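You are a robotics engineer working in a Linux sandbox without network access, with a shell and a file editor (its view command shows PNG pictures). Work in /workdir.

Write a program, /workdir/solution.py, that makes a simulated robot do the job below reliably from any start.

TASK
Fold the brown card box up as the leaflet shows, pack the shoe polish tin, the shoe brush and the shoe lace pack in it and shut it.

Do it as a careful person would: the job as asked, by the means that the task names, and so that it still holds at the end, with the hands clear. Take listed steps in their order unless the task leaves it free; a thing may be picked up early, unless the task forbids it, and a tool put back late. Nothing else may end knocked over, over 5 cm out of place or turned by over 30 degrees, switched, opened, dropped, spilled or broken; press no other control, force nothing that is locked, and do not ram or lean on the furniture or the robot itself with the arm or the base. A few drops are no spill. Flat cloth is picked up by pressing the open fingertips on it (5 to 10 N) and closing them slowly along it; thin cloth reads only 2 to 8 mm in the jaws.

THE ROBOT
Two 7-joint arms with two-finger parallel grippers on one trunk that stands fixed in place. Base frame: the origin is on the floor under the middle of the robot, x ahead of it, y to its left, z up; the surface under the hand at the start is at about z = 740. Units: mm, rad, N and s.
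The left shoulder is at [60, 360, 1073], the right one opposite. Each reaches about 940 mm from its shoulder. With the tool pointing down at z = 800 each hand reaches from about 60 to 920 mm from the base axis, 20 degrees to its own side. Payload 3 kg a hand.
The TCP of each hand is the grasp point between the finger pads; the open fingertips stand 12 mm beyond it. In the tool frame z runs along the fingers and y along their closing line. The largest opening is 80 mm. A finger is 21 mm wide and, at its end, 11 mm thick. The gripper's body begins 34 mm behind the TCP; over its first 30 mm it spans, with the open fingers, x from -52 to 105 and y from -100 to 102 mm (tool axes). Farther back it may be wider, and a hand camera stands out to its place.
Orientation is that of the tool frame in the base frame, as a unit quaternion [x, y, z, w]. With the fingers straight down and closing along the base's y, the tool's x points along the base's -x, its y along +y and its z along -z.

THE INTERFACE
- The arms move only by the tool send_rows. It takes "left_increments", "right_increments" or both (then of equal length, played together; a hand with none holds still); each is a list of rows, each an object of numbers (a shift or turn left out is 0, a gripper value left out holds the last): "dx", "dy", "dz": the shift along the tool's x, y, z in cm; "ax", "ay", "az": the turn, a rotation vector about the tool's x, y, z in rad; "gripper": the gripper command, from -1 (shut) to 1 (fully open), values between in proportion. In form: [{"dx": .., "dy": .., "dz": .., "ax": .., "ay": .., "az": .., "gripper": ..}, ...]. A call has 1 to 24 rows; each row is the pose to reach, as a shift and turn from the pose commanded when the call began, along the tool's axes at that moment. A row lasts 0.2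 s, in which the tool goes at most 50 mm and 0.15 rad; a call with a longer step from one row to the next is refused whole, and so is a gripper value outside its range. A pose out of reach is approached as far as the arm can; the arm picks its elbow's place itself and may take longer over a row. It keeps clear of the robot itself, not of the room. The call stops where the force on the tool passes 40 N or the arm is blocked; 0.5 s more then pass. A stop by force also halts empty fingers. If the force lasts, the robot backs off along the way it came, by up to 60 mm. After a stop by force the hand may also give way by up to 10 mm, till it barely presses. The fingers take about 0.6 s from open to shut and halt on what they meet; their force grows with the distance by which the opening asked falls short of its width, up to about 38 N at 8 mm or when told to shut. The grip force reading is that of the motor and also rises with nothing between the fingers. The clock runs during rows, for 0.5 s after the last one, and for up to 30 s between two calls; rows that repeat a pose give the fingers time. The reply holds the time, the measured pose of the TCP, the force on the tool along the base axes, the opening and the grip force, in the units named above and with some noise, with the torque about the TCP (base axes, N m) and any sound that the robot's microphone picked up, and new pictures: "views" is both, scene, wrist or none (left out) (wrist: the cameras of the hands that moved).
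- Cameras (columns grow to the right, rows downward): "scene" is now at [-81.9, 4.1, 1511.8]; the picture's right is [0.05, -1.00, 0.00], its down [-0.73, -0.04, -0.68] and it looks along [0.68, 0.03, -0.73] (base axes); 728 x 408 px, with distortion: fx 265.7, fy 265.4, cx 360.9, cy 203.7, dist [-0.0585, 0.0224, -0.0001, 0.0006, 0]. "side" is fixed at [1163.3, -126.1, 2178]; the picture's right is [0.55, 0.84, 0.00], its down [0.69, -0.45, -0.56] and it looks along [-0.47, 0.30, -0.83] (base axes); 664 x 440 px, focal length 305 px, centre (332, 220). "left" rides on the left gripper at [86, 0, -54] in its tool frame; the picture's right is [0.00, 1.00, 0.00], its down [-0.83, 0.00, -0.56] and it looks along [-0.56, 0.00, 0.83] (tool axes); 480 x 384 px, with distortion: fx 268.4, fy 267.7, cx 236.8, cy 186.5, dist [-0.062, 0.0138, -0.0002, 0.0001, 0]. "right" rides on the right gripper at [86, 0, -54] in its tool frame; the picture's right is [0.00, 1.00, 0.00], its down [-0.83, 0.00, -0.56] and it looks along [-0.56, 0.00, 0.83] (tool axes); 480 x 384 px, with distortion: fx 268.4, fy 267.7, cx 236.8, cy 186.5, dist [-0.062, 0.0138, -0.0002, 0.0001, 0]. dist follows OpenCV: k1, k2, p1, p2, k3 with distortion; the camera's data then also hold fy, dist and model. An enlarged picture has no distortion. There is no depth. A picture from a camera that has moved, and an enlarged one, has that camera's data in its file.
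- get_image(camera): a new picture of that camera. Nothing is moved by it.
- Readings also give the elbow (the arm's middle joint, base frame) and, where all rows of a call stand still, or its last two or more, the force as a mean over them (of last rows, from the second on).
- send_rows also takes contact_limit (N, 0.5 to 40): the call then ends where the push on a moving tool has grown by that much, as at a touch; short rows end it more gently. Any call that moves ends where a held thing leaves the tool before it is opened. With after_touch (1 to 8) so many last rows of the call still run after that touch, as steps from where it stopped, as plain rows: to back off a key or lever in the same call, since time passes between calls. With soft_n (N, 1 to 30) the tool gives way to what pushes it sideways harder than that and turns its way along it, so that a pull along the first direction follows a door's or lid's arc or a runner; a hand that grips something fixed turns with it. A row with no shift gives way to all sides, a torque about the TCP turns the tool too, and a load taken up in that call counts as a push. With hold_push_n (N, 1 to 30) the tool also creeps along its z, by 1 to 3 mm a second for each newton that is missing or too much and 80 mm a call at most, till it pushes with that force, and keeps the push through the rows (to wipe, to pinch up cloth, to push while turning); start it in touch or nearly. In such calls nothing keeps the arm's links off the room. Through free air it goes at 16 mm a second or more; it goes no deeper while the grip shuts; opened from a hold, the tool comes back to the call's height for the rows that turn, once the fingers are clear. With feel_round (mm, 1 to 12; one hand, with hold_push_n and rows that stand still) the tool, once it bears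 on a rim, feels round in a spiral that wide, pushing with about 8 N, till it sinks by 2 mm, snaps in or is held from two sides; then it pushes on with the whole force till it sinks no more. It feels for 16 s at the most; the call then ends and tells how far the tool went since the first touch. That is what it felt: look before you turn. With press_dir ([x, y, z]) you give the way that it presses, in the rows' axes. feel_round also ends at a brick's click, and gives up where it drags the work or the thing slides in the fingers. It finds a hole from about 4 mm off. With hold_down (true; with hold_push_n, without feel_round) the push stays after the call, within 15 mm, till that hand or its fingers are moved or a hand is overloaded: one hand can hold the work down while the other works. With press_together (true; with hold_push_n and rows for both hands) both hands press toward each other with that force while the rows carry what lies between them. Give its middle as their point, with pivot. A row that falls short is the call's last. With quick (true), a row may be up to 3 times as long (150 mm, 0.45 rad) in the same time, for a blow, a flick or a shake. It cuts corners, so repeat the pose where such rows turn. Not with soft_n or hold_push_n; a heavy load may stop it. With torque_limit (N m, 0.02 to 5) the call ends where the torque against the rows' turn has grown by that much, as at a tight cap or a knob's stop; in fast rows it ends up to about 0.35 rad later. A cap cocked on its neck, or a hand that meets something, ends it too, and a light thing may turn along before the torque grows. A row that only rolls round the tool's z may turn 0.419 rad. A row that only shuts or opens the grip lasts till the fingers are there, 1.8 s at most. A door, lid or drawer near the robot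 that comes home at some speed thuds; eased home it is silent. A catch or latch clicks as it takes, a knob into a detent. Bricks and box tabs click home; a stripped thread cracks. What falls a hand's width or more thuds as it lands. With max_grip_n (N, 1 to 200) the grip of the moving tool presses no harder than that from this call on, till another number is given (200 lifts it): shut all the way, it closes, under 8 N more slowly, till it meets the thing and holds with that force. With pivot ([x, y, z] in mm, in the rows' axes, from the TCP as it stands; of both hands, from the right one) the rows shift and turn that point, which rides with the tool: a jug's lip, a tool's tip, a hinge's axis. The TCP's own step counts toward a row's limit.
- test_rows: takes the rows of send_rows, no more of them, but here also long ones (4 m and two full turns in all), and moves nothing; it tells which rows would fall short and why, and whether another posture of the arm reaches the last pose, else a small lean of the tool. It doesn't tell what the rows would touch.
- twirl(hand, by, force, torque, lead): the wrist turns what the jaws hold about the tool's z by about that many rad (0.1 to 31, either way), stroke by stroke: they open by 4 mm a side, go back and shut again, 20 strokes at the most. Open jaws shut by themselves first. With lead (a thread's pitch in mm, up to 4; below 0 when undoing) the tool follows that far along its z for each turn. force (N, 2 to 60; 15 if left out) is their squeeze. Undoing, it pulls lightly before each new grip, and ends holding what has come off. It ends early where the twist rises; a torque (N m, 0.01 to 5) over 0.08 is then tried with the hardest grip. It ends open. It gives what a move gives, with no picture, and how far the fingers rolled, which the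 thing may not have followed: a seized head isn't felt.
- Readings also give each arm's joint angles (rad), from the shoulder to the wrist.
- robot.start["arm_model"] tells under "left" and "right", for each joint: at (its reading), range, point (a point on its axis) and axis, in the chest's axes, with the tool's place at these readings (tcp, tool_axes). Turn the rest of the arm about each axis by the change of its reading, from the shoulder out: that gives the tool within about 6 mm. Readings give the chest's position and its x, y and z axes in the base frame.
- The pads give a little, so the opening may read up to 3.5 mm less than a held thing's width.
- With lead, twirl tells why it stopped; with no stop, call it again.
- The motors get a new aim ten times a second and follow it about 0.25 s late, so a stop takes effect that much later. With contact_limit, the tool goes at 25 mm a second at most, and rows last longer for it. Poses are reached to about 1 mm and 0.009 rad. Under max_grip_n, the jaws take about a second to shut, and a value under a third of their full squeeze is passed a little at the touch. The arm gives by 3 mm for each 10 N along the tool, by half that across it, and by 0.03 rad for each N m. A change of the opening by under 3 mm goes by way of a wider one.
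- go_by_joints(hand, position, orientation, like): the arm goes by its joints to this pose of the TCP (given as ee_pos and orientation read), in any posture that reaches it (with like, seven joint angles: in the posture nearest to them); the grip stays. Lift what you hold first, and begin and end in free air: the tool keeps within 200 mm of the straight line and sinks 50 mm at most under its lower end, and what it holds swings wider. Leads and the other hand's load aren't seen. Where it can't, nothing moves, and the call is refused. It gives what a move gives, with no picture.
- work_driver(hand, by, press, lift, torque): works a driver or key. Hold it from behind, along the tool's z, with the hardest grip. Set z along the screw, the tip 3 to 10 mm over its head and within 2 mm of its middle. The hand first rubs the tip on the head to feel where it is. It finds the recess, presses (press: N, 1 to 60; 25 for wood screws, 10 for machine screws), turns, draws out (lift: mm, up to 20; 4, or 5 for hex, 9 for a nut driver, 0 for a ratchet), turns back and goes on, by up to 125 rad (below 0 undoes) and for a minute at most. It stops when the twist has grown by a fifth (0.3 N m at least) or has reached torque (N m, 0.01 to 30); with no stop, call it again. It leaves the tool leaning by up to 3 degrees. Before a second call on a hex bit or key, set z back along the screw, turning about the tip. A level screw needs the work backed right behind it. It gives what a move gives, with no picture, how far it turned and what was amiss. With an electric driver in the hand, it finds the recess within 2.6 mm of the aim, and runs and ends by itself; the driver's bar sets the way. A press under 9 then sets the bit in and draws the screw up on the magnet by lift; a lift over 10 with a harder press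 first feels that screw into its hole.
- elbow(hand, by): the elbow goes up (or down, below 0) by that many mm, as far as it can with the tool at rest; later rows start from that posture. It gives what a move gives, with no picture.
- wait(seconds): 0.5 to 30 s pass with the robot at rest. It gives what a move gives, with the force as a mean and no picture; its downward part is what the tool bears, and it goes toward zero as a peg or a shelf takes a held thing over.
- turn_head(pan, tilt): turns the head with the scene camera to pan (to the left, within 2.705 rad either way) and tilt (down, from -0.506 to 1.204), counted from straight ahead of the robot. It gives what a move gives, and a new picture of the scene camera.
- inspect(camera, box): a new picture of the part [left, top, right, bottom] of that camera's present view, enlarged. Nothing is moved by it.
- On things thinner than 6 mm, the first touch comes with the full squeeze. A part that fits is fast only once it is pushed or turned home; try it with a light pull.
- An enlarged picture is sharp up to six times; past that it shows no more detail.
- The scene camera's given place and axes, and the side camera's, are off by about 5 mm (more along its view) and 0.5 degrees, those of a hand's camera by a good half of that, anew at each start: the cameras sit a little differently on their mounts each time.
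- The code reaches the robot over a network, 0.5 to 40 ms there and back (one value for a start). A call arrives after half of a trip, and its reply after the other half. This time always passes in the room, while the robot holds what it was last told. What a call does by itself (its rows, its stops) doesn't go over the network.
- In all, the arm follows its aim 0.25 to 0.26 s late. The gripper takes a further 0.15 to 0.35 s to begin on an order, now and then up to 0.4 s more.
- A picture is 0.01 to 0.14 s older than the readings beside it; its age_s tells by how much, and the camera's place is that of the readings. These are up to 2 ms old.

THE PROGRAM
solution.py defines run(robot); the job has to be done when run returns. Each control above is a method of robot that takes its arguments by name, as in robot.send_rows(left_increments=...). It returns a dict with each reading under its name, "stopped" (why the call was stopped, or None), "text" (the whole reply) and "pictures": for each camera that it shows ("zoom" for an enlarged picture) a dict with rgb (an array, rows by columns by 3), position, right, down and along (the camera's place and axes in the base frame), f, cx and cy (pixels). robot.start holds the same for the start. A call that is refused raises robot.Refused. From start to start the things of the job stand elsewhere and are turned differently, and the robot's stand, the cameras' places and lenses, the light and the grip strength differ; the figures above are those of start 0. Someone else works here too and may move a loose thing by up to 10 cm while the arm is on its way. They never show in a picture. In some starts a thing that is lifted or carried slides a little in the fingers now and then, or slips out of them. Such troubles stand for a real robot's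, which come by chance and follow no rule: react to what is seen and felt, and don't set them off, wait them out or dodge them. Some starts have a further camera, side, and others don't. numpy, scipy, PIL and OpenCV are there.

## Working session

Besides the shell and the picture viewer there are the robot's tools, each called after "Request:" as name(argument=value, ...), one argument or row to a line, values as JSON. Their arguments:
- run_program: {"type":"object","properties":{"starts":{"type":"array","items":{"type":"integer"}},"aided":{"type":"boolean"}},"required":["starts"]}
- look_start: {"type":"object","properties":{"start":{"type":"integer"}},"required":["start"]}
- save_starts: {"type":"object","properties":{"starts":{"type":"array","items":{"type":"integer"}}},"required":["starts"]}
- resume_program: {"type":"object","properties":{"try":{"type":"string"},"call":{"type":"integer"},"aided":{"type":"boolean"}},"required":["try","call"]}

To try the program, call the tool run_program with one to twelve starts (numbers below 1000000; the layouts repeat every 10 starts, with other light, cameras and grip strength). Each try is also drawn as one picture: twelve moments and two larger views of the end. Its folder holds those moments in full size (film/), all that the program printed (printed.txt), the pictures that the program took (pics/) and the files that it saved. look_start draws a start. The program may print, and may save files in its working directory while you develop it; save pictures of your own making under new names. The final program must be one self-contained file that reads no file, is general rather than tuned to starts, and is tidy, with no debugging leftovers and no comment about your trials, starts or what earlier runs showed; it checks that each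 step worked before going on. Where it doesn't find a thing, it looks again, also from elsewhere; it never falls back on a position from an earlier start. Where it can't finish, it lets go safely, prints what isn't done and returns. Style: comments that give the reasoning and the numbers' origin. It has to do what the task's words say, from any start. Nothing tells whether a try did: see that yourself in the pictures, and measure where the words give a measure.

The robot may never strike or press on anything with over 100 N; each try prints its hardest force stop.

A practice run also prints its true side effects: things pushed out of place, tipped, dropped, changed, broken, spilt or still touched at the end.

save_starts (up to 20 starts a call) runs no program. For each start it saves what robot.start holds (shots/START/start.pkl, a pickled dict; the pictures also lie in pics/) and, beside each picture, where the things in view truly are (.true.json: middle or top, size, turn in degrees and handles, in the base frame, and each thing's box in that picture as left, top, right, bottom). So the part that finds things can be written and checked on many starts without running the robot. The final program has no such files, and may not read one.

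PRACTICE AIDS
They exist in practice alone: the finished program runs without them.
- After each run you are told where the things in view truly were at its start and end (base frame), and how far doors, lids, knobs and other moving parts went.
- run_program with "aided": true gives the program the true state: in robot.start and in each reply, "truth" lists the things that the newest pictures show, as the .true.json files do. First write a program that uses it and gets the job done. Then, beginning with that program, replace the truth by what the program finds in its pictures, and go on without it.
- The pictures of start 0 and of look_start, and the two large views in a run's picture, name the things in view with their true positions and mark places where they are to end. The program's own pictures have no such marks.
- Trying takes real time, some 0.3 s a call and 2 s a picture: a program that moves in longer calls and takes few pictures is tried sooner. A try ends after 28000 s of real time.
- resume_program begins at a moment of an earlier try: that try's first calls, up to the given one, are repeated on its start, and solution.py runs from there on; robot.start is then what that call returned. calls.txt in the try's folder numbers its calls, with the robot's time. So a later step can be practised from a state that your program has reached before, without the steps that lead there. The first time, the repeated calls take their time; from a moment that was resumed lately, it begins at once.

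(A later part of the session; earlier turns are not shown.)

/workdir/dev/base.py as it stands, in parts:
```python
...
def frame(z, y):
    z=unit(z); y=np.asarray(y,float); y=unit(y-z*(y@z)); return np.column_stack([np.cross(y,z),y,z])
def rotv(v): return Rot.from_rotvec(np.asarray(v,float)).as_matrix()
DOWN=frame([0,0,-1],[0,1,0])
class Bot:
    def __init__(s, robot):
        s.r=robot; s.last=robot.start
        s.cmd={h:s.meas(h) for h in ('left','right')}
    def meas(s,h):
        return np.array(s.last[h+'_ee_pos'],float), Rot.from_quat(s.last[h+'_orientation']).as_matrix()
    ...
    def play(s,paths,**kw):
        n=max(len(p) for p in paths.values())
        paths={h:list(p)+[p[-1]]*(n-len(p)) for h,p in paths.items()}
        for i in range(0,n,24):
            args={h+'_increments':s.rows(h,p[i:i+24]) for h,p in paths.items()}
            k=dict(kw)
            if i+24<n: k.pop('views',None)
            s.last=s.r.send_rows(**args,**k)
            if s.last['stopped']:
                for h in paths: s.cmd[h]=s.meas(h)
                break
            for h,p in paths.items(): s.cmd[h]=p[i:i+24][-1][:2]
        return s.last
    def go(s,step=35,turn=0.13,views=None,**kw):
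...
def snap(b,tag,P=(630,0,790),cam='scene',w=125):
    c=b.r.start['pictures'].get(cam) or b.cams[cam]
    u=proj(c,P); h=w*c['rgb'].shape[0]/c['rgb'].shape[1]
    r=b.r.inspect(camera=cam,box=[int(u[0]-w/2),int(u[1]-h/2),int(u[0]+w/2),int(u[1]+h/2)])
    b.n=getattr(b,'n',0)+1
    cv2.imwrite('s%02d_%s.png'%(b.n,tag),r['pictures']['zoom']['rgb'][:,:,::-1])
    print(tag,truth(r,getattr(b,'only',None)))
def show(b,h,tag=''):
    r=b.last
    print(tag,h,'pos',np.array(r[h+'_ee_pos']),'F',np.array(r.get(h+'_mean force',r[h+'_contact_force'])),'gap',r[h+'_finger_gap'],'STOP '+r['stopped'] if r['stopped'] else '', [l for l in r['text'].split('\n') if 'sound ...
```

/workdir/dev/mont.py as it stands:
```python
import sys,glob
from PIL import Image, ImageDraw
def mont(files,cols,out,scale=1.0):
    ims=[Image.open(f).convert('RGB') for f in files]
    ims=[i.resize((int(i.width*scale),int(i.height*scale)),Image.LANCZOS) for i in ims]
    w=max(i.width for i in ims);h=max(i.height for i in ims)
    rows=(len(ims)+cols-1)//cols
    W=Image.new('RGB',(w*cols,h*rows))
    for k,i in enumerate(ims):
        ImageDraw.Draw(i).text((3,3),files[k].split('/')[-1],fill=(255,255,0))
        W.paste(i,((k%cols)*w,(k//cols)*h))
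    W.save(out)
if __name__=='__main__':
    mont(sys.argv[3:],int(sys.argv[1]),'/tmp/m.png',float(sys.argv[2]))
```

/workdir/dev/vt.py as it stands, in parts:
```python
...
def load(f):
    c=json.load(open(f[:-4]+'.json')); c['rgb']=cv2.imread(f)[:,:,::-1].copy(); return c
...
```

Request:
run_program(
  starts=[9],
  aided=true,
)

```text
start 9: the program ran to its end; ended at 88 s after 45 calls; force stops 1, the hardest at 40 N; side effects: care box is still touched; picture: runs/009_start9/film.png
truly, at the start (base frame, mm): brown card box middle [613.0, -2.0, 741.0], turned -90.0 degrees; shoe polish tin middle [624.0, 334.0, 749.0], turned -86.0 degrees; brown card box inside top [617.0, -2.0, 742.0], turned -90.0 degrees; shoe brush middle [615.0, -334.0, 751.0], turned -88.0 degrees; shoe lace pack middle [728.0, -262.0, 749.0], turned -78.0 degrees; brown card box right front ear middle [541.0, -101.0, 741.0], turned to -0.0 degrees (shut 90.0, open 0.0); brown card box right inner wall middle [614.0, -165.0, 741.0], turned to -0.0 degrees (shut 90.0, open 0.0); brown card box right wall top middle [614.0, -137.0, 741.0], turned to -0.0 degrees (shut 90.0, open 0.0); brown card box left inner wall middle [613.0, 161.0, 741.0], turned to -0.0 degrees (shut 90.0, open 0.0); brown card box right outer wall middle [613.0, -109.0, 741.0], turned to -0.0 degrees (shut 90.0, open 0.0); brown card box left wall top middle [613.0, 134.0, 741.0], turned to -0.0 degrees (shut 90.0, open 0.0); brown card box left outer wall middle [613.0, 105.0, 741.0], turned to -0.0 degrees (shut 90.0, open 0.0); brown card box left front ear middle [540.0, 97.0, 741.0], turned to -0.0 degrees (shut 90.0, open 0.0); brown card box left back ear middle [686.0, 98.0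, 741.0], turned to 0.0 degrees (shut 90.0, open 0.0); brown card box front wall middle [539.0, -2.0, 741.0], turned to 0.0 degrees (shut 90.0, open 0.0); brown card box right back ear middle [686.0, -101.0, 741.0], turned to 0.0 degrees (shut 90.0, open 0.0)
truly, at the end (base frame, mm): brown card box middle [624.0, -5.0, 741.0], turned -90.0 degrees; shoe polish tin middle [624.0, 334.0, 749.0], turned -86.0 degrees; brown card box inside top [628.0, -5.0, 742.0], turned -90.0 degrees; shoe brush middle [615.0, -334.0, 751.0], turned -88.0 degrees; shoe lace pack middle [728.0, -262.0, 749.0], turned -78.0 degrees; brown card box left outer wall middle [624.0, 102.0, 741.0], turned to 0.0 degrees (shut 90.0, open 0.0); brown card box left back ear middle [697.0, 95.0, 741.0], turned to 0.1 degrees (shut 90.0, open 0.0); brown card box left wall top middle [624.0, 130.0, 741.0], turned to -0.0 degrees (shut 90.0, open 0.0); brown card box front wall middle [550.0, -5.0, 742.0], turned to 1.2 degrees (shut 90.0, open 0.0); brown card box right front ear middle [552.0, -105.0, 742.0], turned to 0.0 degrees (shut 90.0, open 0.0); brown card box back wall middle [699.0, -4.0, 741.0], turned to -0.0 degrees (shut 90.0, open 0.0); brown card box left front ear middle [551.0, 94.0, 742.0], turned to 0.0 degrees (shut 90.0, open 0.0); brown card box left inner wall middle [624.0, 158.0, 741.0], turned to -0.0 degrees (shut 90.0, open 0.0); brown card box left lid wing middle [773.0, 88.0, 741.0], turned to 0.0 degrees (shut 90.0, open 0.0); brown card box right outer wall middle [625.0, -112.0, 741.0], turned to 0.1 degrees (shut 90.0, open 0.0); brown card box lid middle [772.0, -4.0, 741.0], turned to 0.0 degrees (shut 90.0, open 0.0)
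truly, parts that move: brown card box right front ear turns from 90 (shut) to 0 (open) degrees: -0 at the start, -0 to -0 on the way, 0 at the end; brown card box right inner wall turns from 90 (shut) to 0 (open) degrees: -0 at the start, -0 to -0 on the way, -0 at the end; brown card box right wall top turns from 90 (shut) to 0 (open) degrees: -0 at the start, -0 to -0 on the way, -0 at the end; brown card box left inner wall turns from 90 (shut) to 0 (open) degrees: -0 at the start, -0 to -0 on the way, -0 at the end; brown card box right outer wall turns from 90 (shut) to 0 (open) degrees: -0 at the start, -0 to 0.2 on the way, 0.1 at the end; brown card box left wall top turns from 90 (shut) to 0 (open) degrees: -0 at the start, -0 to -0 on the way, -0 at the end; brown card box left outer wall turns from 90 (shut) to 0 (open) degrees: -0 at the start, -0 to 0.1 on the way, 0 at the end; brown card box left front ear turns from 90 (shut) to 0 (open) degrees: -0 at the start, -0 to -0 on the way, 0 at the end
 left pos [633.7  58.9 753.6] F [-8.1  3.6 22.8] gap 0.0  
 left pos [637.7  57.4 754.1] F [ 0.  -0.5  0.4] gap 0.0 STOP stopped in row 3 (left hand): the force on the tool passed its limit at 40 N (the readings are from after the stop); the commanded pose is now the measured one 
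drag RfE=0 box[618.0, -4.0, 741.0] yaw-90 tilt0 fW=0
 right pos [509.6 -54.6 752.1] F [ 0.4 -0.2  0.9] gap 0.0  
30 right pos [517.7 -53.8 775.8] F [-0.1  0.9 -0.7] gap 0.0  
a30 RfE=0 box[621.0, -3.0, 741.0] yaw-89 tilt0 fW=1
60 right pos [534.8 -54.7 792.6] F [0.1 0.1 0.1] gap 0.0  
a60 RfE=0 box[621.0, -3.0, 741.0] yaw-89 tilt0 fW=1
-80 right pos [537.7 -54.4 784.5] F [ 0.1 -0.  -0.1] gap 0.0  
u-80 RfE=0 box[621.0, -3.0, 741.0] yaw-89 tilt0 fW=1
back RfE=0 box[621.0, -3.0, 741.0] yaw-89 tilt0 fW=1
-60 right pos [557.6 -54.4 784.3] F [ 0.1 -0.2 -0.1] gap 0.0  
u-60 RfE=0 box[622.0, -4.0, 741.0] yaw-89 tilt0 fW=1
back RfE=0 box[622.0, -4.0, 741.0] yaw-89 tilt0 fW=1
-50 right pos [567.2 -54.5 784.8] F [-0.1 -0.2 -0.2] gap 0.0  
u-50 RfE=0 box[622.0, -4.0, 741.0] yaw-89 tilt0 fW=1
back RfE=0 box[622.0, -4.0, 741.0] yaw-90 tilt0 fW=1
-40 right pos [576.6 -55.  784.1] F [ 0.1  0.  -0.1] gap 0.0  
u-40 RfE=0 box[623.0, -4.0, 741.0] yaw-90 tilt0 fW=1
back RfE=0 box[623.0, -4.0, 741.0] yaw-90 tilt0 fW=1
-30 right pos [587.7 -55.  784.6] F [ 0.  -0.1  0.1] gap 0.0  
u-30 RfE=0 box[624.0, -4.0, 741.0] yaw-90 tilt0 fW=1
back RfE=0 box[624.0, -4.0, 741.0] yaw-90 tilt0 fW=1
-20 right pos [597.  -54.4 784.3] F [ 0.   0.1 -0.1] gap 0.0  
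u-20 RfE=0 box[624.0, -5.0, 741.0] yaw-90 tilt0 fW=1
back RfE=0 box[624.0, -5.0, 741.0] yaw-90 tilt0 fW=1
20s RfE=0 box[624.0, -5.0, 741.0] yaw-90 tilt0 fW=1
```

```bash
cd /workdir; cat > dev/e1.py <<'E'
def run(robot):
    b=Bot(robot); b.only=['fW','RfE']
    C=np.array([613,-2,740.])
    RL=rotv([0,0,-1.5708])@DOWN
    RR=rotv([0,0,1.5708])@DOWN
    b.go(left=(C+[0,62,100],RL,0),right=(C+[-125,-50,100],RR,0))
    b.go(left=(C+[20,62,15],RL,0))
    b.play({'left':[(C+[20,62,15],RL,0)]*8},hold_push_n=18,hold_down=True); show(b,'left'); print(b.last['text'].split('\n')[-1])
    b.go(right=(C+[-125,-50,20],RR,0))
    b.go(right=(C+[-116,-50,10],RR,0),step=3)
    b.go(right=(C+[-107.5,-50,10],RR,0),step=2); show(b,'right'); show(b,'left')
    r=51.5
    def arc(a0,a1):
        return [(C+[-49-11-(r-4-t*2)*np.cos(t),-50,10+(r-2-t*2)*np.sin(t)],RR,0) for t in np.radians(np.arange(a0+5,a1+1,5))]
    a0=0
    for a in (30,60):
        b.play({'right':arc(a0,a)}); a0=a; show(b,'right',a)
        snap(b,'a%d'%a)
    for u in (-80,-60,-50,-40,-30,-20):
        b.go(right=(C+[u,-50,45],RR,0),step=4);b.last=robot.wait(seconds=2); show(b,'right',u)
        snap(b,'u%d'%u)
        b.go(right=(C+[-115,-50,45],RR,0),step=10)
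        snap(b,'back')
    robot.wait(seconds=20); snap(b,'20s')
E
cat dev/base.py dev/e1.py > solution.py
```

```text
(no output)
```

Request:
run_program(
  starts=[9],
  aided=true,
)

```text
start 9: the program ran to its end; ended at 87 s after 42 calls; force stops 0; side effects: care box is still touched; picture: runs/010_start9/film.png
truly, at the start (base frame, mm): brown card box middle [613.0, -2.0, 741.0], turned -90.0 degrees; shoe polish tin middle [624.0, 334.0, 749.0], turned -86.0 degrees; brown card box inside top [617.0, -2.0, 742.0], turned -90.0 degrees; shoe brush middle [615.0, -334.0, 751.0], turned -88.0 degrees; shoe lace pack middle [728.0, -262.0, 749.0], turned -78.0 degrees; brown card box right front ear middle [541.0, -101.0, 741.0], turned to -0.0 degrees (shut 90.0, open 0.0); brown card box right inner wall middle [614.0, -165.0, 741.0], turned to -0.0 degrees (shut 90.0, open 0.0); brown card box right wall top middle [614.0, -137.0, 741.0], turned to -0.0 degrees (shut 90.0, open 0.0); brown card box left inner wall middle [613.0, 161.0, 741.0], turned to -0.0 degrees (shut 90.0, open 0.0); brown card box right outer wall middle [613.0, -109.0, 741.0], turned to -0.0 degrees (shut 90.0, open 0.0); brown card box left wall top middle [613.0, 134.0, 741.0], turned to -0.0 degrees (shut 90.0, open 0.0); brown card box left outer wall middle [613.0, 105.0, 741.0], turned to -0.0 degrees (shut 90.0, open 0.0); brown card box left front ear middle [540.0, 97.0, 741.0], turned to -0.0 degrees (shut 90.0, open 0.0); brown card box left back ear middle [686.0, 98.0, 741.0], turned to 0.0 degrees (shut 90.0, open 0.0); brown card box front wall middle [539.0, -2.0, 741.0], turned to 0.0 degrees (shut 90.0, open 0.0); brown card box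 right back ear middle [686.0, -101.0, 741.0], turned to 0.0 degrees (shut 90.0, open 0.0)
truly, at the end (base frame, mm): brown card box middle [616.0, -3.0, 741.0], turned -90.0 degrees; shoe polish tin middle [624.0, 334.0, 749.0], turned -86.0 degrees; brown card box inside top [620.0, -3.0, 742.0], turned -90.0 degrees; shoe brush middle [615.0, -334.0, 751.0], turned -88.0 degrees; shoe lace pack middle [728.0, -262.0, 749.0], turned -78.0 degrees; brown card box left outer wall middle [616.0, 104.0, 741.0], turned to 0.0 degrees (shut 90.0, open 0.0); brown card box left back ear middle [689.0, 96.0, 741.0], turned to 0.1 degrees (shut 90.0, open 0.0); brown card box left wall top middle [616.0, 132.0, 741.0], turned to -0.0 degrees (shut 90.0, open 0.0); brown card box front wall middle [542.0, -3.0, 741.0], turned to 0.0 degrees (shut 90.0, open 0.0); brown card box right front ear middle [543.0, -102.0, 741.0], turned to -0.0 degrees (shut 90.0, open 0.0); brown card box back wall middle [690.0, -3.0, 741.0], turned to 0.0 degrees (shut 90.0, open 0.0); brown card box left front ear middle [543.0, 96.0, 741.0], turned to 0.0 degrees (shut 90.0, open 0.0); brown card box left inner wall middle [616.0, 160.0, 741.0], turned to -0.0 degrees (shut 90.0, open 0.0); brown card box left lid wing middle [765.0, 89.0, 741.0], turned to 0.0 degrees (shut 90.0, open 0.0); brown card box right outer wall middle [616.0, -110.0, 741.0], turned to 0.0 degrees (shut 90.0, open 0.0); brown card box lid middle [764.0, -3.0, 741.0], turned to -0.0 degrees (shut 90.0, open 0.0)
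truly, parts that move: brown card box right front ear turns from 90 (shut) to 0 (open) degrees: -0 at the start, -0 to -0 on the way, -0 at the end; brown card box right inner wall turns from 90 (shut) to 0 (open) degrees: -0 at the start, -0 to -0 on the way, -0 at the end; brown card box right wall top turns from 90 (shut) to 0 (open) degrees: -0 at the start, -0 to -0 on the way, 0 at the end; brown card box left inner wall turns from 90 (shut) to 0 (open) degrees: -0 at the start, -0 to -0 on the way, -0 at the end; brown card box right outer wall turns from 90 (shut) to 0 (open) degrees: -0 at the start, -0 to -0 on the way, 0 at the end; brown card box left wall top turns from 90 (shut) to 0 (open) degrees: -0 at the start, -0 to -0 on the way, -0 at the end; brown card box left outer wall turns from 90 (shut) to 0 (open) degrees: -0 at the start, -0 to 0.1 on the way, 0 at the end; brown card box left front ear turns from 90 (shut) to 0 (open) degrees: -0 at the start, -0 to -0 on the way, 0 at the end
 left pos [633.8  58.8 753.7] F [-4.5  2.5 16.4] gap 0.0  
head pan, tilt: [-0.065, 0.782]
 right pos [499.7 -52.4 750.4] F [-12.6  -2.9   1.7] gap 0.0  
 left pos [633.9  58.7 753.7] F [-3.4  2.7 17.9] gap 0.0  
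30 right pos [512.7 -52.  774.8] F [ 0.1 -0.6 -0.2] gap 0.0  
a30 RfE=-0 box[615.0, -3.0, 741.0] yaw-90 tilt0 fW=0
60 right pos [530.2 -52.2 791.7] F [ 0.2 -0.3 -0.3] gap 0.0  
a60 RfE=-0 box[615.0, -3.0, 741.0] yaw-90 tilt0 fW=0
-80 right pos [532.7 -52.2 785.6] F [ 0.  -0.1  0.1] gap 0.0  
u-80 RfE=-0 box[615.0, -3.0, 741.0] yaw-90 tilt0 fW=0
back RfE=-0 box[615.0, -3.0, 741.0] yaw-90 tilt0 fW=0
-60 right pos [552.7 -52.1 785.3] F [0.1 0.  0. ] gap 0.0  
u-60 RfE=-0 box[615.0, -3.0, 741.0] yaw-90 tilt0 fW=0
back RfE=-0 box[615.0, -3.0, 741.0] yaw-90 tilt0 fW=0
-50 right pos [562.4 -52.2 784.9] F [-0.1  0.   0. ] gap 0.0  
u-50 RfE=-0 box[615.0, -3.0, 741.0] yaw-90 tilt0 fW=0
back RfE=-0 box[615.0, -3.0, 741.0] yaw-90 tilt0 fW=0
-40 right pos [572.9 -52.1 784.8] F [-0.1  0.1  0. ] gap 0.0  
u-40 RfE=-0 box[615.0, -3.0, 741.0] yaw-90 tilt0 fW=0
back RfE=-0 box[615.0, -3.0, 741.0] yaw-90 tilt0 fW=0
-30 right pos [582.6 -52.3 784.6] F [ 0.  -0.2  0. ] gap 0.0  
u-30 RfE=-0 box[615.0, -3.0, 741.0] yaw-90 tilt0 fW=0
back RfE=-0 box[615.0, -3.0, 741.0] yaw-90 tilt0 fW=0
-20 right pos [592.9 -51.8 785.4] F [ 0.1 -0.1  0.2] gap 0.0  
u-20 RfE=-0 box[616.0, -3.0, 741.0] yaw-90 tilt0 fW=0
back RfE=-0 box[616.0, -3.0, 741.0] yaw-90 tilt0 fW=0
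20s RfE=-0 box[616.0, -3.0, 741.0] yaw-90 tilt0 fW=0
```

```bash
cd /workdir; cat > dev/e1.py <<'E'
def run(robot):
    b=Bot(robot); b.only=['fW','RfE']
    C=np.array([613,-2,740.])
    RL=rotv([0,0,-1.5708])@DOWN
    RH=frame([1,0,-0.15],[0,-1,0])
    b.go(left=(C+[0,10,100],RL,0),right=([450,-200,900],rotv([0,0,1.57])@DOWN,0))
    b.go(left=(C+[30,10,15],RL,0),right=([420,-100,850],frame([0.5,0,-1],[0,-1,0]),0))
    show(b,'right')
    b.play({'left':[(C+[30,10,15],RL,0)]*6},hold_push_n=8); show(b,'left'); b.cmd['left']=(b.meas('left')[0],RL)
    p=b.cmd['left'][0]
    b.go(left=(p+[-35,0,0],RL,0),step=4,hold_push_n=8); show(b,'left'); print(b.last['text'].split('\n')[-1])
    snap(b,'drag')
    b.go(left=(p+[-35,0,20],RL,0))
    box=[t for t in b.r.get_image(camera='scene')['truth'] if t['name']=='brown card box'][0]
    C=np.array(box['centre'])-[0,0,1]
    b.go(left=(C+[35,62,16],RL,0))
    b.play({'left':[(C+[35,62,16],RL,0)]*8},hold_push_n=15,hold_down=True); show(b,'left')
    b.go(right=(C+[-130,-50,-15],RH,0)); show(b,'right')
    b.go(right=(C+[-95,-50,-15],RH,0)); show(b,'right')
    for z in (-5,0,10,20,30):
        b.go(right=(C+[-95,-50,z],RH,0),step=4);b.last=robot.wait(seconds=2); show(b,'right',z); snap(b,'z%d'%z)
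    b.go(right=(C+[-115,-50,30],RH,0),step=10)
    snap(b,'back')
    b.go(right=(C+[-115,-50,-10],RH,0),step=10)
    b.go(right=(C+[-95,-50,-10],RH,0),step=10)
    b.go(right=(C+[-95,-50,30],RH,0),step=10)
    for u in (-80,-62,-50,-35,-20):
        b.go(right=(C+[u,-50,30],RH,0),step=4);b.last=robot.wait(seconds=2); show(b,'right',u)
        snap(b,'u%d'%u)
        b.go(right=(C+[-100,-50,30],RH,0),step=10)
        snap(b,'back')
    robot.wait(seconds=20); snap(b,'20s')
E
cat dev/base.py dev/e1.py > solution.py
```

```text
(no output)
```

Request:
run_program(
  starts=[9],
  aided=true,
)

```text
start 9: the program ran to its end; ended at 100 s after 58 calls; force stops 1, the hardest at 40 N; side effects: care box is still touched; picture: runs/011_start9/film.png
truly, at the start (base frame, mm): brown card box middle [613.0, -2.0, 741.0], turned -90.0 degrees; shoe polish tin middle [624.0, 334.0, 749.0], turned -86.0 degrees; brown card box inside top [617.0, -2.0, 742.0], turned -90.0 degrees; shoe brush middle [615.0, -334.0, 751.0], turned -88.0 degrees; shoe lace pack middle [728.0, -262.0, 749.0], turned -78.0 degrees; brown card box right front ear middle [541.0, -101.0, 741.0], turned to -0.0 degrees (shut 90.0, open 0.0); brown card box right inner wall middle [614.0, -165.0, 741.0], turned to -0.0 degrees (shut 90.0, open 0.0); brown card box right wall top middle [614.0, -137.0, 741.0], turned to -0.0 degrees (shut 90.0, open 0.0); brown card box left inner wall middle [613.0, 161.0, 741.0], turned to -0.0 degrees (shut 90.0, open 0.0); brown card box right outer wall middle [613.0, -109.0, 741.0], turned to -0.0 degrees (shut 90.0, open 0.0); brown card box left wall top middle [613.0, 134.0, 741.0], turned to -0.0 degrees (shut 90.0, open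 0.0); brown card box left outer wall middle [613.0, 105.0, 741.0], turned to -0.0 degrees (shut 90.0, open 0.0); brown card box left front ear middle [540.0, 97.0, 741.0], turned to -0.0 degrees (shut 90.0, open 0.0); brown card box left back ear middle [686.0, 98.0, 741.0], turned to 0.0 degrees (shut 90.0, open 0.0); brown card box front wall middle [539.0, -2.0, 741.0], turned to 0.0 degrees (shut 90.0, open 0.0); brown card box right back ear middle [686.0, -101.0, 741.0], turned to 0.0 degrees (shut 90.0, open 0.0)
truly, at the end (base frame, mm): brown card box middle [610.0, 2.0, 741.0], turned -86.0 degrees; shoe polish tin middle [624.0, 334.0, 749.0], turned -86.0 degrees; brown card box inside top [614.0, 2.0, 742.0], turned -86.0 degrees; shoe brush middle [615.0, -334.0, 751.0], turned -88.0 degrees; shoe lace pack middle [728.0, -262.0, 749.0], turned -78.0 degrees; brown card box left outer wall middle [603.0, 108.0, 741.0], turned to 0.0 degrees (shut 90.0, open 0.0); brown card box left back ear middle [676.0, 106.0, 741.0], turned to 0.1 degrees (shut 90.0, open 0.0); brown card box front wall middle [536.0, -3.0, 741.0], turned to 0.1 degrees (shut 90.0, open 0.0); brown card box back wall middle [685.0, 7.0, 741.0], turned to -0.0 degrees (shut 90.0, open 0.0); brown card box right front ear middle [545.0, -102.0, 741.0], turned to 0.2 degrees (shut 90.0, open 0.0); brown card box left wall top middle [601.0, 137.0, 741.0], turned to -0.0 degrees (shut 90.0, open 0.0); brown card box left front ear middle [531.0, 96.0, 741.0], turned to 0.2 degrees (shut 90.0, open 0.0); brown card box left inner wall middle [599.0, 164.0, 741.0], turned to -0.0 degrees (shut 90.0, open 0.0); brown card box left lid wing middle [753.0, 103.0, 741.0], turned to 0.0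 degrees (shut 90.0, open 0.0); brown card box lid middle [758.0, 12.0, 741.0], turned to 0.0 degrees (shut 90.0, open 0.0); brown card box right outer wall middle [618.0, -105.0, 741.0], turned to 0.1 degrees (shut 90.0, open 0.0)
truly, parts that move: brown card box right front ear turns from 90 (shut) to 0 (open) degrees: -0 at the start, -0 to 0.2 on the way, 0.2 at the end; brown card box right inner wall turns from 90 (shut) to 0 (open) degrees: -0 at the start, -0 to -0 on the way, -0 at the end; brown card box right wall top turns from 90 (shut) to 0 (open) degrees: -0 at the start, -0 to -0 on the way, -0 at the end; brown card box left inner wall turns from 90 (shut) to 0 (open) degrees: -0 at the start, -0 to -0 on the way, -0 at the end; brown card box right outer wall turns from 90 (shut) to 0 (open) degrees: -0 at the start, -0 to 0.2 on the way, 0.1 at the end; brown card box left wall top turns from 90 (shut) to 0 (open) degrees: -0 at the start, -0 to -0 on the way, -0 at the end; brown card box left outer wall turns from 90 (shut) to 0 (open) degrees: -0 at the start, -0 to 0.1 on the way, 0 at the end; brown card box left front ear turns from 90 (shut) to 0 (open) degrees: -0 at the start, -0 to 0.2 on the way, 0.2 at the end
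 right pos [ 428.3 -130.1  864.3] F [0.2 0.2 0.1] gap 0.0  ['right hand out of reach, approached as far as the arm can: row 10 (row 10: the arm would meet the other arm; short by 8.0 mm and 0.105 rad)']
 left pos [635.5   7.7 754.1] F [ 0.1 -0.3  0.4] gap 0.0  
 left pos [602.9   8.  753.8] F [3.6 0.5 7.9] gap 0.0  
head pan, tilt: [-0.065, 0.782]
drag RfE=0 box[593.0, -2.0, 741.0] yaw-90 tilt0 fW=0
 left pos [628.9  58.5 753.9] F [-3.3 -0.3 14.1] gap 0.0  
 right pos [478.6 -90.3 740.5] F [ 0.9  0.4 -0.4] gap 0.0  
 right pos [493.7 -99.3 738.2] F [-3.  -1.5  1.6] gap 0.0 STOP stopped in row 1 (right hand): the force on the tool passed its limit at 40 N (the readings are from after the stop); the commanded pose is now the measured one 
-5 right pos [496.9 -53.8 734.7] F [-6.4 -5.1  3.2] gap 0.0  
z-5 RfE=0 box[608.0, 3.0, 741.0] yaw-86 tilt0 fW=-0
0 right pos [497.6 -52.1 738.6] F [-3.5  0.2 -2.2] gap 0.0  
z0 RfE=0 box[608.0, 3.0, 741.0] yaw-86 tilt0 fW=0
10 right pos [498.7 -51.3 749.8] F [-0.1 -0.1  0.2] gap 0.0  
z10 RfE=0 box[608.0, 3.0, 741.0] yaw-86 tilt0 fW=0
20 right pos [498.2 -51.7 759.4] F [-0.1  0.  -0. ] gap 0.0  
z20 RfE=0 box[608.0, 3.0, 741.0] yaw-86 tilt0 fW=0
30 right pos [499.2 -52.6 769.4] F [-0.2  0.  -0. ] gap 0.0  
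z30 RfE=0 box[608.0, 3.0, 741.0] yaw-86 tilt0 fW=0
back RfE=0 box[608.0, 3.0, 741.0] yaw-86 tilt0 fW=0
-80 right pos [513.5 -51.6 770. ] F [0.  0.1 0.1] gap 0.0  
u-80 RfE=0 box[608.0, 3.0, 741.0] yaw-86 tilt0 fW=0
back RfE=0 box[608.0, 3.0, 741.0] yaw-86 tilt0 fW=0
-62 right pos [532.  -51.8 769.9] F [0.1 0.  0.1] gap 0.0  
u-62 RfE=0 box[609.0, 2.0, 741.0] yaw-86 tilt0 fW=0
back RfE=0 box[609.0, 2.0, 741.0] yaw-86 tilt0 fW=0
-50 right pos [543.4 -52.  769.3] F [-0. -0. -0.] gap 0.0  
u-50 RfE=0 box[609.0, 2.0, 741.0] yaw-86 tilt0 fW=0
back RfE=0 box[609.0, 2.0, 741.0] yaw-86 tilt0 fW=0
-35 right pos [553.3 -51.6 768.8] F [-12.5  -2.    4.7] gap 0.0  
u-35 RfE=0 box[610.0, 2.0, 741.0] yaw-86 tilt0 fW=0
back RfE=0 box[610.0, 2.0, 741.0] yaw-86 tilt0 fW=0
-20 right pos [556.8 -50.8 768.3] F [-34.7  -3.9  14. ] gap 0.0  
u-20 RfE=0 box[610.0, 2.0, 741.0] yaw-86 tilt0 fW=-0
back RfE=0 box[610.0, 2.0, 741.0] yaw-86 tilt0 fW=0
20s RfE=0 box[610.0, 2.0, 741.0] yaw-86 tilt0 fW=0
```

```bash
cd /workdir; python3 - <<'E'
s=open('dev/base.py').read()
s=s.replace("""            if s.last['stopped']:
                for h in paths: s.cmd[h]=s.meas(h)
                break
            for h,p in paths.items(): s.cmd[h]=p[i:i+24][-1][:2]
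""","""            s.log.append({k:v for k,v in s.last.items() if k not in('pictures',)}); pickle.dump(s.log,open('log.pkl','wb'))
            notes=[l for l in s.last['text'].split('\\n') if l.split(':')[0] not in s.last and 'joints allow' not in l]
            if notes: print('   NOTE',len(s.log),notes)
            if s.last['stopped'] or 'out of reach' in s.last['text']:
                for h in paths: s.cmd[h]=s.meas(h)
                break
            for h,p in paths.items(): s.cmd[h]=p[i:i+24][-1][:2]
            if 'hold_push_n' in kw:
                for h in paths:
                    p,R=s.cmd[h]; z=R[:,2]
                    s.cmd[h]=(p+z*((s.meas(h)[0]-p)@z+0.45*max(0,-np.array(s.last[h+'_contact_force'])@z)),R)
""")
s=s.replace("s.r=robot; s.last=robot.start","s.r=robot; s.last=robot.start; s.log=[]")
s=s.replace("""'STOP '+r['stopped'] if r['stopped'] else '', [l for l in r['text'].split('\\n') if 'sound' in l or 'reach' in l or 'hear' in l or 'micro' in l] or '')""","""'T',r[h+'_torque'])""")
open('dev/base.py','w').write(s)
E
cat > dev/e1.py <<'E'
def run(robot):
    b=Bot(robot); b.only=['fW','RfE']
    C=np.array([613,-2,740.])
    RL=rotv([0,0,-1.5708])@DOWN
    RF=frame([0,0,-1],[0,-1,0])
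    RH=frame([1,0,-0.15],[0,-1,0])
    b.go(left=(C+[0,10,100],RL,0),right=([450,-330,900],rotv([0,0,1.57])@DOWN,0))
    b.go(left=(C+[30,0,15],RL,0),right=([430,-300,850],frame([0.5,0,-1],[0,-1,0]),0))
    b.go(right=([430,-300,760],RH,0))
    show(b,'right')
    b.play({'left':[(C+[30,0,15],RL,0)]*6},hold_push_n=8); show(b,'left')
    p=b.cmd['left'][0]
    b.go(left=(p+[-35,0,0],RL,0),step=4,hold_push_n=8); show(b,'left')
    snap(b,'drag')
    b.go(left=(p+[-35,0,40],RL,0)); show(b,'left')
    box=[t for t in b.r.get_image(camera='scene')['truth'] if t['name']=='brown card box'][0]
    C=np.array(box['centre'])-[0,0,1]
    b.go(left=(C+[25,50,30],RF,0))
    b.go(left=(C+[25,50,16],RF,0))
    b.play({'left':[(C+[25,50,16],RF,0)]*8},hold_push_n=20,hold_down=True); show(b,'left')
    b.go(right=(C+[-140,-50,-15],RH,0)); show(b,'right')
    b.go(right=(C+[-98,-50,-15],RH,0)); show(b,'right')
    for z in (-5,0,10,20):
        b.go(right=(C+[-98,-50,z],RH,0),step=4);b.last=robot.wait(seconds=2); show(b,'right',z); snap(b,'z%d'%z)
    b.go(right=(C+[-98,-50,-15],RH,0),step=10)
    snap(b,'back')
    b.go(right=(C+[-98,-50,15],RH,0),step=10)
    for u in (-80,-62,-50,-35,-20):
        b.go(right=(C+[u,-50,25],RH,0),step=4);b.last=robot.wait(seconds=2); show(b,'right',u)
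        snap(b,'u%d'%u)
        b.go(right=(C+[-100,-50,15],RH,0),step=10)
        snap(b,'back')
    robot.wait(seconds=20); snap(b,'20s')
E
cat dev/base.py dev/e1.py > solution.py
```

```text
(no output)
```

Request:
run_program(
  starts=[9],
  aided=true,
)

```text
start 9: the program ran to its end; ended at 99 s after 55 calls; force stops 1, the hardest at 44 N; side effects: care box is still touched; picture: runs/012_start9/film.png
truly, at the start (base frame, mm): brown card box middle [613.0, -2.0, 741.0], turned -90.0 degrees; shoe polish tin middle [624.0, 334.0, 749.0], turned -86.0 degrees; brown card box inside top [617.0, -2.0, 742.0], turned -90.0 degrees; shoe brush middle [615.0, -334.0, 751.0], turned -88.0 degrees; shoe lace pack middle [728.0, -262.0, 749.0], turned -78.0 degrees; brown card box right front ear middle [541.0, -101.0, 741.0], turned to -0.0 degrees (shut 90.0, open 0.0); brown card box right inner wall middle [614.0, -165.0, 741.0], turned to -0.0 degrees (shut 90.0, open 0.0); brown card box right wall top middle [614.0, -137.0, 741.0], turned to -0.0 degrees (shut 90.0, open 0.0); brown card box left inner wall middle [613.0, 161.0, 741.0], turned to -0.0 degrees (shut 90.0, open 0.0); brown card box right outer wall middle [613.0, -109.0, 741.0], turned to -0.0 degrees (shut 90.0, open 0.0); brown card box left wall top middle [613.0, 134.0, 741.0], turned to -0.0 degrees (shut 90.0, open 0.0); brown card box left outer wall middle [613.0, 105.0, 741.0], turned to -0.0 degrees (shut 90.0, open 0.0); brown card box left front ear middle [540.0, 97.0, 741.0], turned to -0.0 degrees (shut 90.0, open 0.0); brown card box left back ear middle [686.0, 98.0, 741.0], turned to 0.0 degrees (shut 90.0, open 0.0); brown card box front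 wall middle [539.0, -2.0, 741.0], turned to 0.0 degrees (shut 90.0, open 0.0); brown card box right back ear middle [686.0, -101.0, 741.0], turned to 0.0 degrees (shut 90.0, open 0.0)
truly, at the end (base frame, mm): brown card box middle [610.0, -3.0, 741.0], turned -81.0 degrees; shoe polish tin middle [624.0, 334.0, 749.0], turned -86.0 degrees; brown card box inside top [614.0, -3.0, 742.0], turned -81.0 degrees; shoe brush middle [615.0, -334.0, 751.0], turned -88.0 degrees; shoe lace pack middle [728.0, -262.0, 749.0], turned -78.0 degrees; brown card box left outer wall middle [594.0, 102.0, 741.0], turned to 0.0 degrees (shut 90.0, open 0.0); brown card box front wall middle [552.0, -12.0, 764.0], turned to 65.1 degrees (shut 90.0, open 0.0); brown card box back wall middle [684.0, 8.0, 741.0], turned to 0.0 degrees (shut 90.0, open 0.0); brown card box left back ear middle [667.0, 105.0, 741.0], turned to 0.1 degrees (shut 90.0, open 0.0); brown card box left wall top middle [590.0, 130.0, 741.0], turned to 0.0 degrees (shut 90.0, open 0.0); brown card box left front ear middle [537.0, 86.0, 763.0], turned to 0.0 degrees (shut 90.0, open 0.0); brown card box right front ear middle [567.0, -110.0, 763.0], turned to 0.0 degrees (shut 90.0, open 0.0); brown card box left inner wall middle [586.0, 158.0, 741.0], turned to 0.0 degrees (shut 90.0, open 0.0); brown card box left lid wing middle [744.0, 109.0, 741.0], turned to 0.0 degrees (shut 90.0, open 0.0); brown card box lid middle [756.0, 19.0, 741.0], turned to -0.0 degrees (shut 90.0, open 0.0); brown card box right outer wall middle [626.0, -109.0, 741.0], turned to 0.0 degrees (shut 90.0, open 0.0)
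truly, parts that move: brown card box right front ear turns from 90 (shut) to 0 (open) degrees: -0 at the start, -0 to -0 on the way, 0 at the end; brown card box right inner wall turns from 90 (shut) to 0 (open) degrees: -0 at the start, -0 to -0 on the way, -0 at the end; brown card box right wall top turns from 90 (shut) to 0 (open) degrees: -0 at the start, -0 to -0 on the way, 0 at the end; brown card box left inner wall turns from 90 (shut) to 0 (open) degrees: -0 at the start, -0 to -0 on the way, 0 at the end; brown card box right outer wall turns from 90 (shut) to 0 (open) degrees: -0 at the start, -0 to 0.2 on the way, 0 at the end; brown card box left wall top turns from 90 (shut) to 0 (open) degrees: -0 at the start, -0 to -0 on the way, 0 at the end; brown card box left outer wall turns from 90 (shut) to 0 (open) degrees: -0 at the start, -0 to 0.1 on the way, 0 at the end; brown card box left front ear turns from 90 (shut) to 0 (open) degrees: -0 at the start, -0 to -0 on the way, 0 at the end
 right pos [ 430.1 -299.7  811.4] F [-0.7  0.2  0.1] gap 0.0 T [0.01, -0.02, 0.01]
 left pos [643.3  -2.7 753.9] F [-1.6  0.5  7.1] gap 0.0 T [-0.01, 0.04, 0.02]
 left pos [610.1  -1.7 753.9] F [ 2.1 -0.1  6.4] gap 0.0 T [0.01, -0.02, -0.03]
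drag RfE=0 box[588.0, -2.0, 741.0] yaw-90 tilt0 fW=0
 left pos [607.7  -2.7 787.5] F [-0.4  0.1  0. ] gap 0.0 T [0.01, -0.01, 0.0]
 left pos [613.6  46.9 753.7] F [-4.7  2.9 17.9] gap 0.0 T [0.03, 0.11, -0.01]
 right pos [446.7 -62.  728. ] F [-0.9  0.2  0.4] gap 0.0 T [0.02, 0.0, 0.01]
 right pos [490.2 -52.9 726.3] F [ 0.  -0.5  0.6] gap 0.0 T [0.02, 0.02, 0.02]
-5 right pos [489.6 -52.3 736. ] F [ 0.  -0.2 -0.9] gap 0.0 T [-0.01, -0.01, 0.0]
z-5 RfE=0 box[589.0, -3.0, 741.0] yaw-90 tilt0 fW=7
0 right pos [489.7 -52.4 741.3] F [-0.6 -0.1 -2.8] gap 0.0 T [-0.05, 0.03, 0.01]
z0 RfE=0 box[589.0, -3.0, 741.0] yaw-90 tilt0 fW=14
10 right pos [490.  -52.4 751. ] F [-1.  -0.  -2.3] gap 0.0 T [0.02, 0.02, 0.02]
z10 RfE=0 box[590.0, -3.0, 741.0] yaw-89 tilt0 fW=27
20 right pos [489.  -52.6 760.8] F [-1.1 -0.1 -1.4] gap 0.0 T [-0.03, 0.01, -0.01]
z20 RfE=0 box[590.0, -3.0, 741.0] yaw-89 tilt0 fW=37
back RfE=0 box[590.0, -3.0, 741.0] yaw-89 tilt0 fW=17
-80 right pos [507.1 -52.5 766.2] F [-2.   0.1 -0.6] gap 0.0 T [0.0, -0.02, -0.02]
u-80 RfE=0 box[591.0, -3.0, 741.0] yaw-89 tilt0 fW=58
back RfE=0 box[591.0, -3.0, 741.0] yaw-89 tilt0 fW=31
-62 right pos [525.6 -52.1 766.1] F [-2.   0.  -1.4] gap 0.0 T [-0.02, 0.02, 0.0]
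u-62 RfE=0 box[591.0, -4.0, 741.0] yaw-89 tilt0 fW=84
back RfE=0 box[591.0, -4.0, 741.0] yaw-89 tilt0 fW=45
-50 right pos [536.5 -53.1 765.7] F [-4.6 -1.9 -1.6] gap 0.0 T [-0.05, 0.07, 0.03]
u-50 RfE=0 box[593.0, -4.0, 741.0] yaw-88 tilt0 fW=100
back RfE=0 box[593.0, -4.0, 741.0] yaw-88 tilt0 fW=54
-35 right pos [547.4 -51.8 765.9] F [-11.6  -0.2   1.5] gap 0.0 T [-0.14, 0.31, -0.39]
u-35 RfE=0 box[597.0, -5.0, 741.0] yaw-85 tilt0 fW=117
back RfE=0 box[597.0, -5.0, 741.0] yaw-85 tilt0 fW=65
-20 right pos [548.  -51.  763.3] F [-4.5 -0.3  3.7] gap 0.0 T [-0.02, 0.27, 0.05]
u-20 RfE=0 box[610.0, -3.0, 741.0] yaw-82 tilt0 fW=83
back RfE=0 box[610.0, -3.0, 741.0] yaw-81 tilt0 fW=65
20s RfE=0 box[610.0, -3.0, 741.0] yaw-81 tilt0 fW=65
```

```bash
cd /workdir/runs/012_start9; ls s*.png | tr '\n' ' '; grep NOTE printed.txt; python3 /workdir/dev/mont.py 2 1 s09*.png s11*.png s13*.png s15*.png
```

```text
s01_drag.png s02_z-5.png s03_z0.png s04_z10.png s05_z20.png s06_back.png s07_u-80.png s08_back.png s09_u-62.png s10_back.png s11_u-50.png s12_back.png s13_u-35.png s14_back.png s15_u-20.png s16_back.png s17_20s.png 
```

View /tmp/m.png

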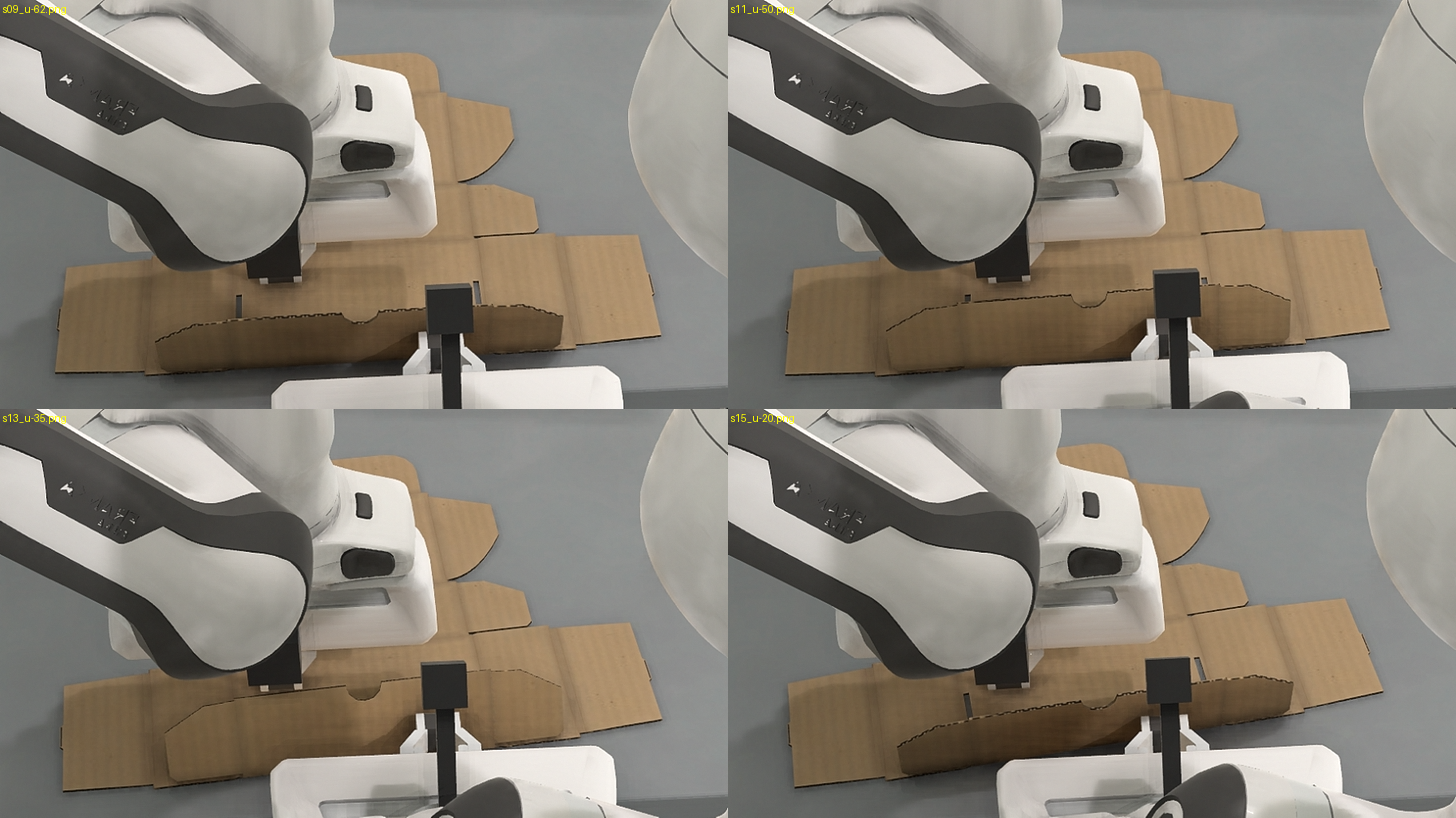

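```bash
cd /workdir; python3 -c "import mujoco" 2>&1 | tail -1; python3 -c "import matplotlib" 2>&1 | tail -1
cat > dev/kin.py <<'E'
import numpy as np, pickle
from scipy.spatial.transform import Rotation as Rot
S=pickle.load(open('/workdir/shots/0/start.pkl','rb'))
CH=np.array([0,0,1073.])
def fk(h,q):
    m=S['arm_model'][h]; R=np.eye(3); t=np.zeros(3); pts=[];axs=[]
    for i in range(7):
        p=np.array(m['point'][i]); a=np.array(m['axis'][i]); a/=np.linalg.norm(a)
        pts.append(R@p+t+CH); axs.append(R@a)
        Ri=Rot.from_rotvec(a*(q[i]-m['at'][i])).as_matrix()
        t=t+R@(p-Ri@p); R=R@Ri
    return R@np.array(m['tcp'])+t+CH, R@np.array(m['tool_axes']).T, np.array(pts), np.array(axs)
def ik(h,p,Rt,q0,n=60,pull=0.0):
    m=S['arm_model'][h]; rg=np.array(m['range']); q=np.array(q0,float)
    for _ in range(n):
        P,R,pts,axs=fk(h,q)
        e=np.r_[(p-P)/300,Rot.from_matrix(Rt@R.T).as_rotvec()]
        J=np.vstack([np.cross(axs,P-pts).T/300,axs.T])
        Ji=J.T@np.linalg.inv(J@J.T+1e-3*np.eye(6))
        dq=Ji@e+pull*(np.eye(7)-Ji@J)@(rg.mean(1)-q)
        q=np.clip(q+dq*min(1,0.3/max(1e-9,abs(dq).max())),rg[:,0],rg[:,1])
        if np.linalg.norm(e)<1e-4: break
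    return q,np.linalg.norm(e[:3])*300,np.linalg.norm(e[3:])
E
python3 - <<'E'
import sys,pickle; sys.path.insert(0,'/workdir/dev')
from kin import *
np.set_printoptions(precision=2,suppress=True,linewidth=200)
L=pickle.load(open('/workdir/runs/012_start9/log.pkl','rb')) if __import__('os').path.exists('/workdir/runs/012_start9/log.pkl') else None
for r in L[:12:2]:
    for h in ('left','right'):
        P,R,pts,axs=fk(h,r[h+'_joint angles']); print(h,P-np.array(r[h+'_ee_pos']),r[h+'_ee_pos'],r[h+'_joint angles'],pts[4])
E
```

```text
ModuleNotFoundError: No module named 'matplotlib'
left [ 0.39  0.43 -0.08] [613.4, 8.3, 840.6] [0.283, 0.653, 0.309, 1.787, -0.284, 0.744, -0.829] [ 548.18   67.47 1047.5 ]
right [0.53 0.36 0.54] [449.8, -330.4, 900.3] [0.234, -0.14, -0.166, 2.749, -0.044, 0.532, -1.464] [ 363.04 -339.63 1107.91]
left [ 0.3   0.7  -0.42] [642.7, -2.1, 755.2] [0.328, 0.899, 0.258, 1.592, -0.326, 0.691, -0.822] [577.39  57.71 961.66]
right [ 0.84 -0.11  0.19] [430.1, -299.7, 811.4] [-1.21, 0.452, 1.18, 2.864, -2.845, 0.833, -0.571] [ 318.69 -345.84 1000.99]
left [0.97 0.1  0.53] [610.1, -1.7, 753.9] [0.335, 0.834, 0.26, 1.724, -0.335, 0.623, -0.78] [547.93  60.9  961.08]
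right [-0.03  0.51 -0.11] [430.0, -300.2, 811.4] [-1.211, 0.452, 1.18, 2.866, -2.848, 0.833, -0.569] [ 317.96 -345.95 1000.77]
left [-0.66 -0.19  0.08] [613.0, 48.1, 768.3] [-0.003, 0.831, 0.539, 1.819, -0.658, 0.675, -2.22] [558.27 117.65 975.29]
right [-0.13  0.51 -0.11] [430.1, -300.2, 811.4] [-1.211, 0.452, 1.18, 2.866, -2.848, 0.833, -0.569] [ 317.96 -345.95 1000.77]
left [-0.09 -0.37 -0.1 ] [613.6, 46.9, 753.7] [0.01, 0.866, 0.524, 1.798, -0.67, 0.66, -2.213] [560.15 117.17 960.38]
right [ 0.27  0.51 -0.31] [429.7, -300.2, 811.6] [-1.211, 0.452, 1.18, 2.866, -2.848, 0.833, -0.569] [ 317.96 -345.95 1000.77]
left [ 0.31 -0.38 -0.02] [613.9, 46.8, 753.7] [0.01, 0.867, 0.524, 1.796, -0.67, 0.66, -2.213] [560.65 117.16 960.38]
right [-0.05  0.7  -0.13] [490.2, -52.9, 726.3] [0.206, 0.993, 0.562, 2.323, -2.588, 1.749, -0.346] [297.31 -82.08 838.02]
```

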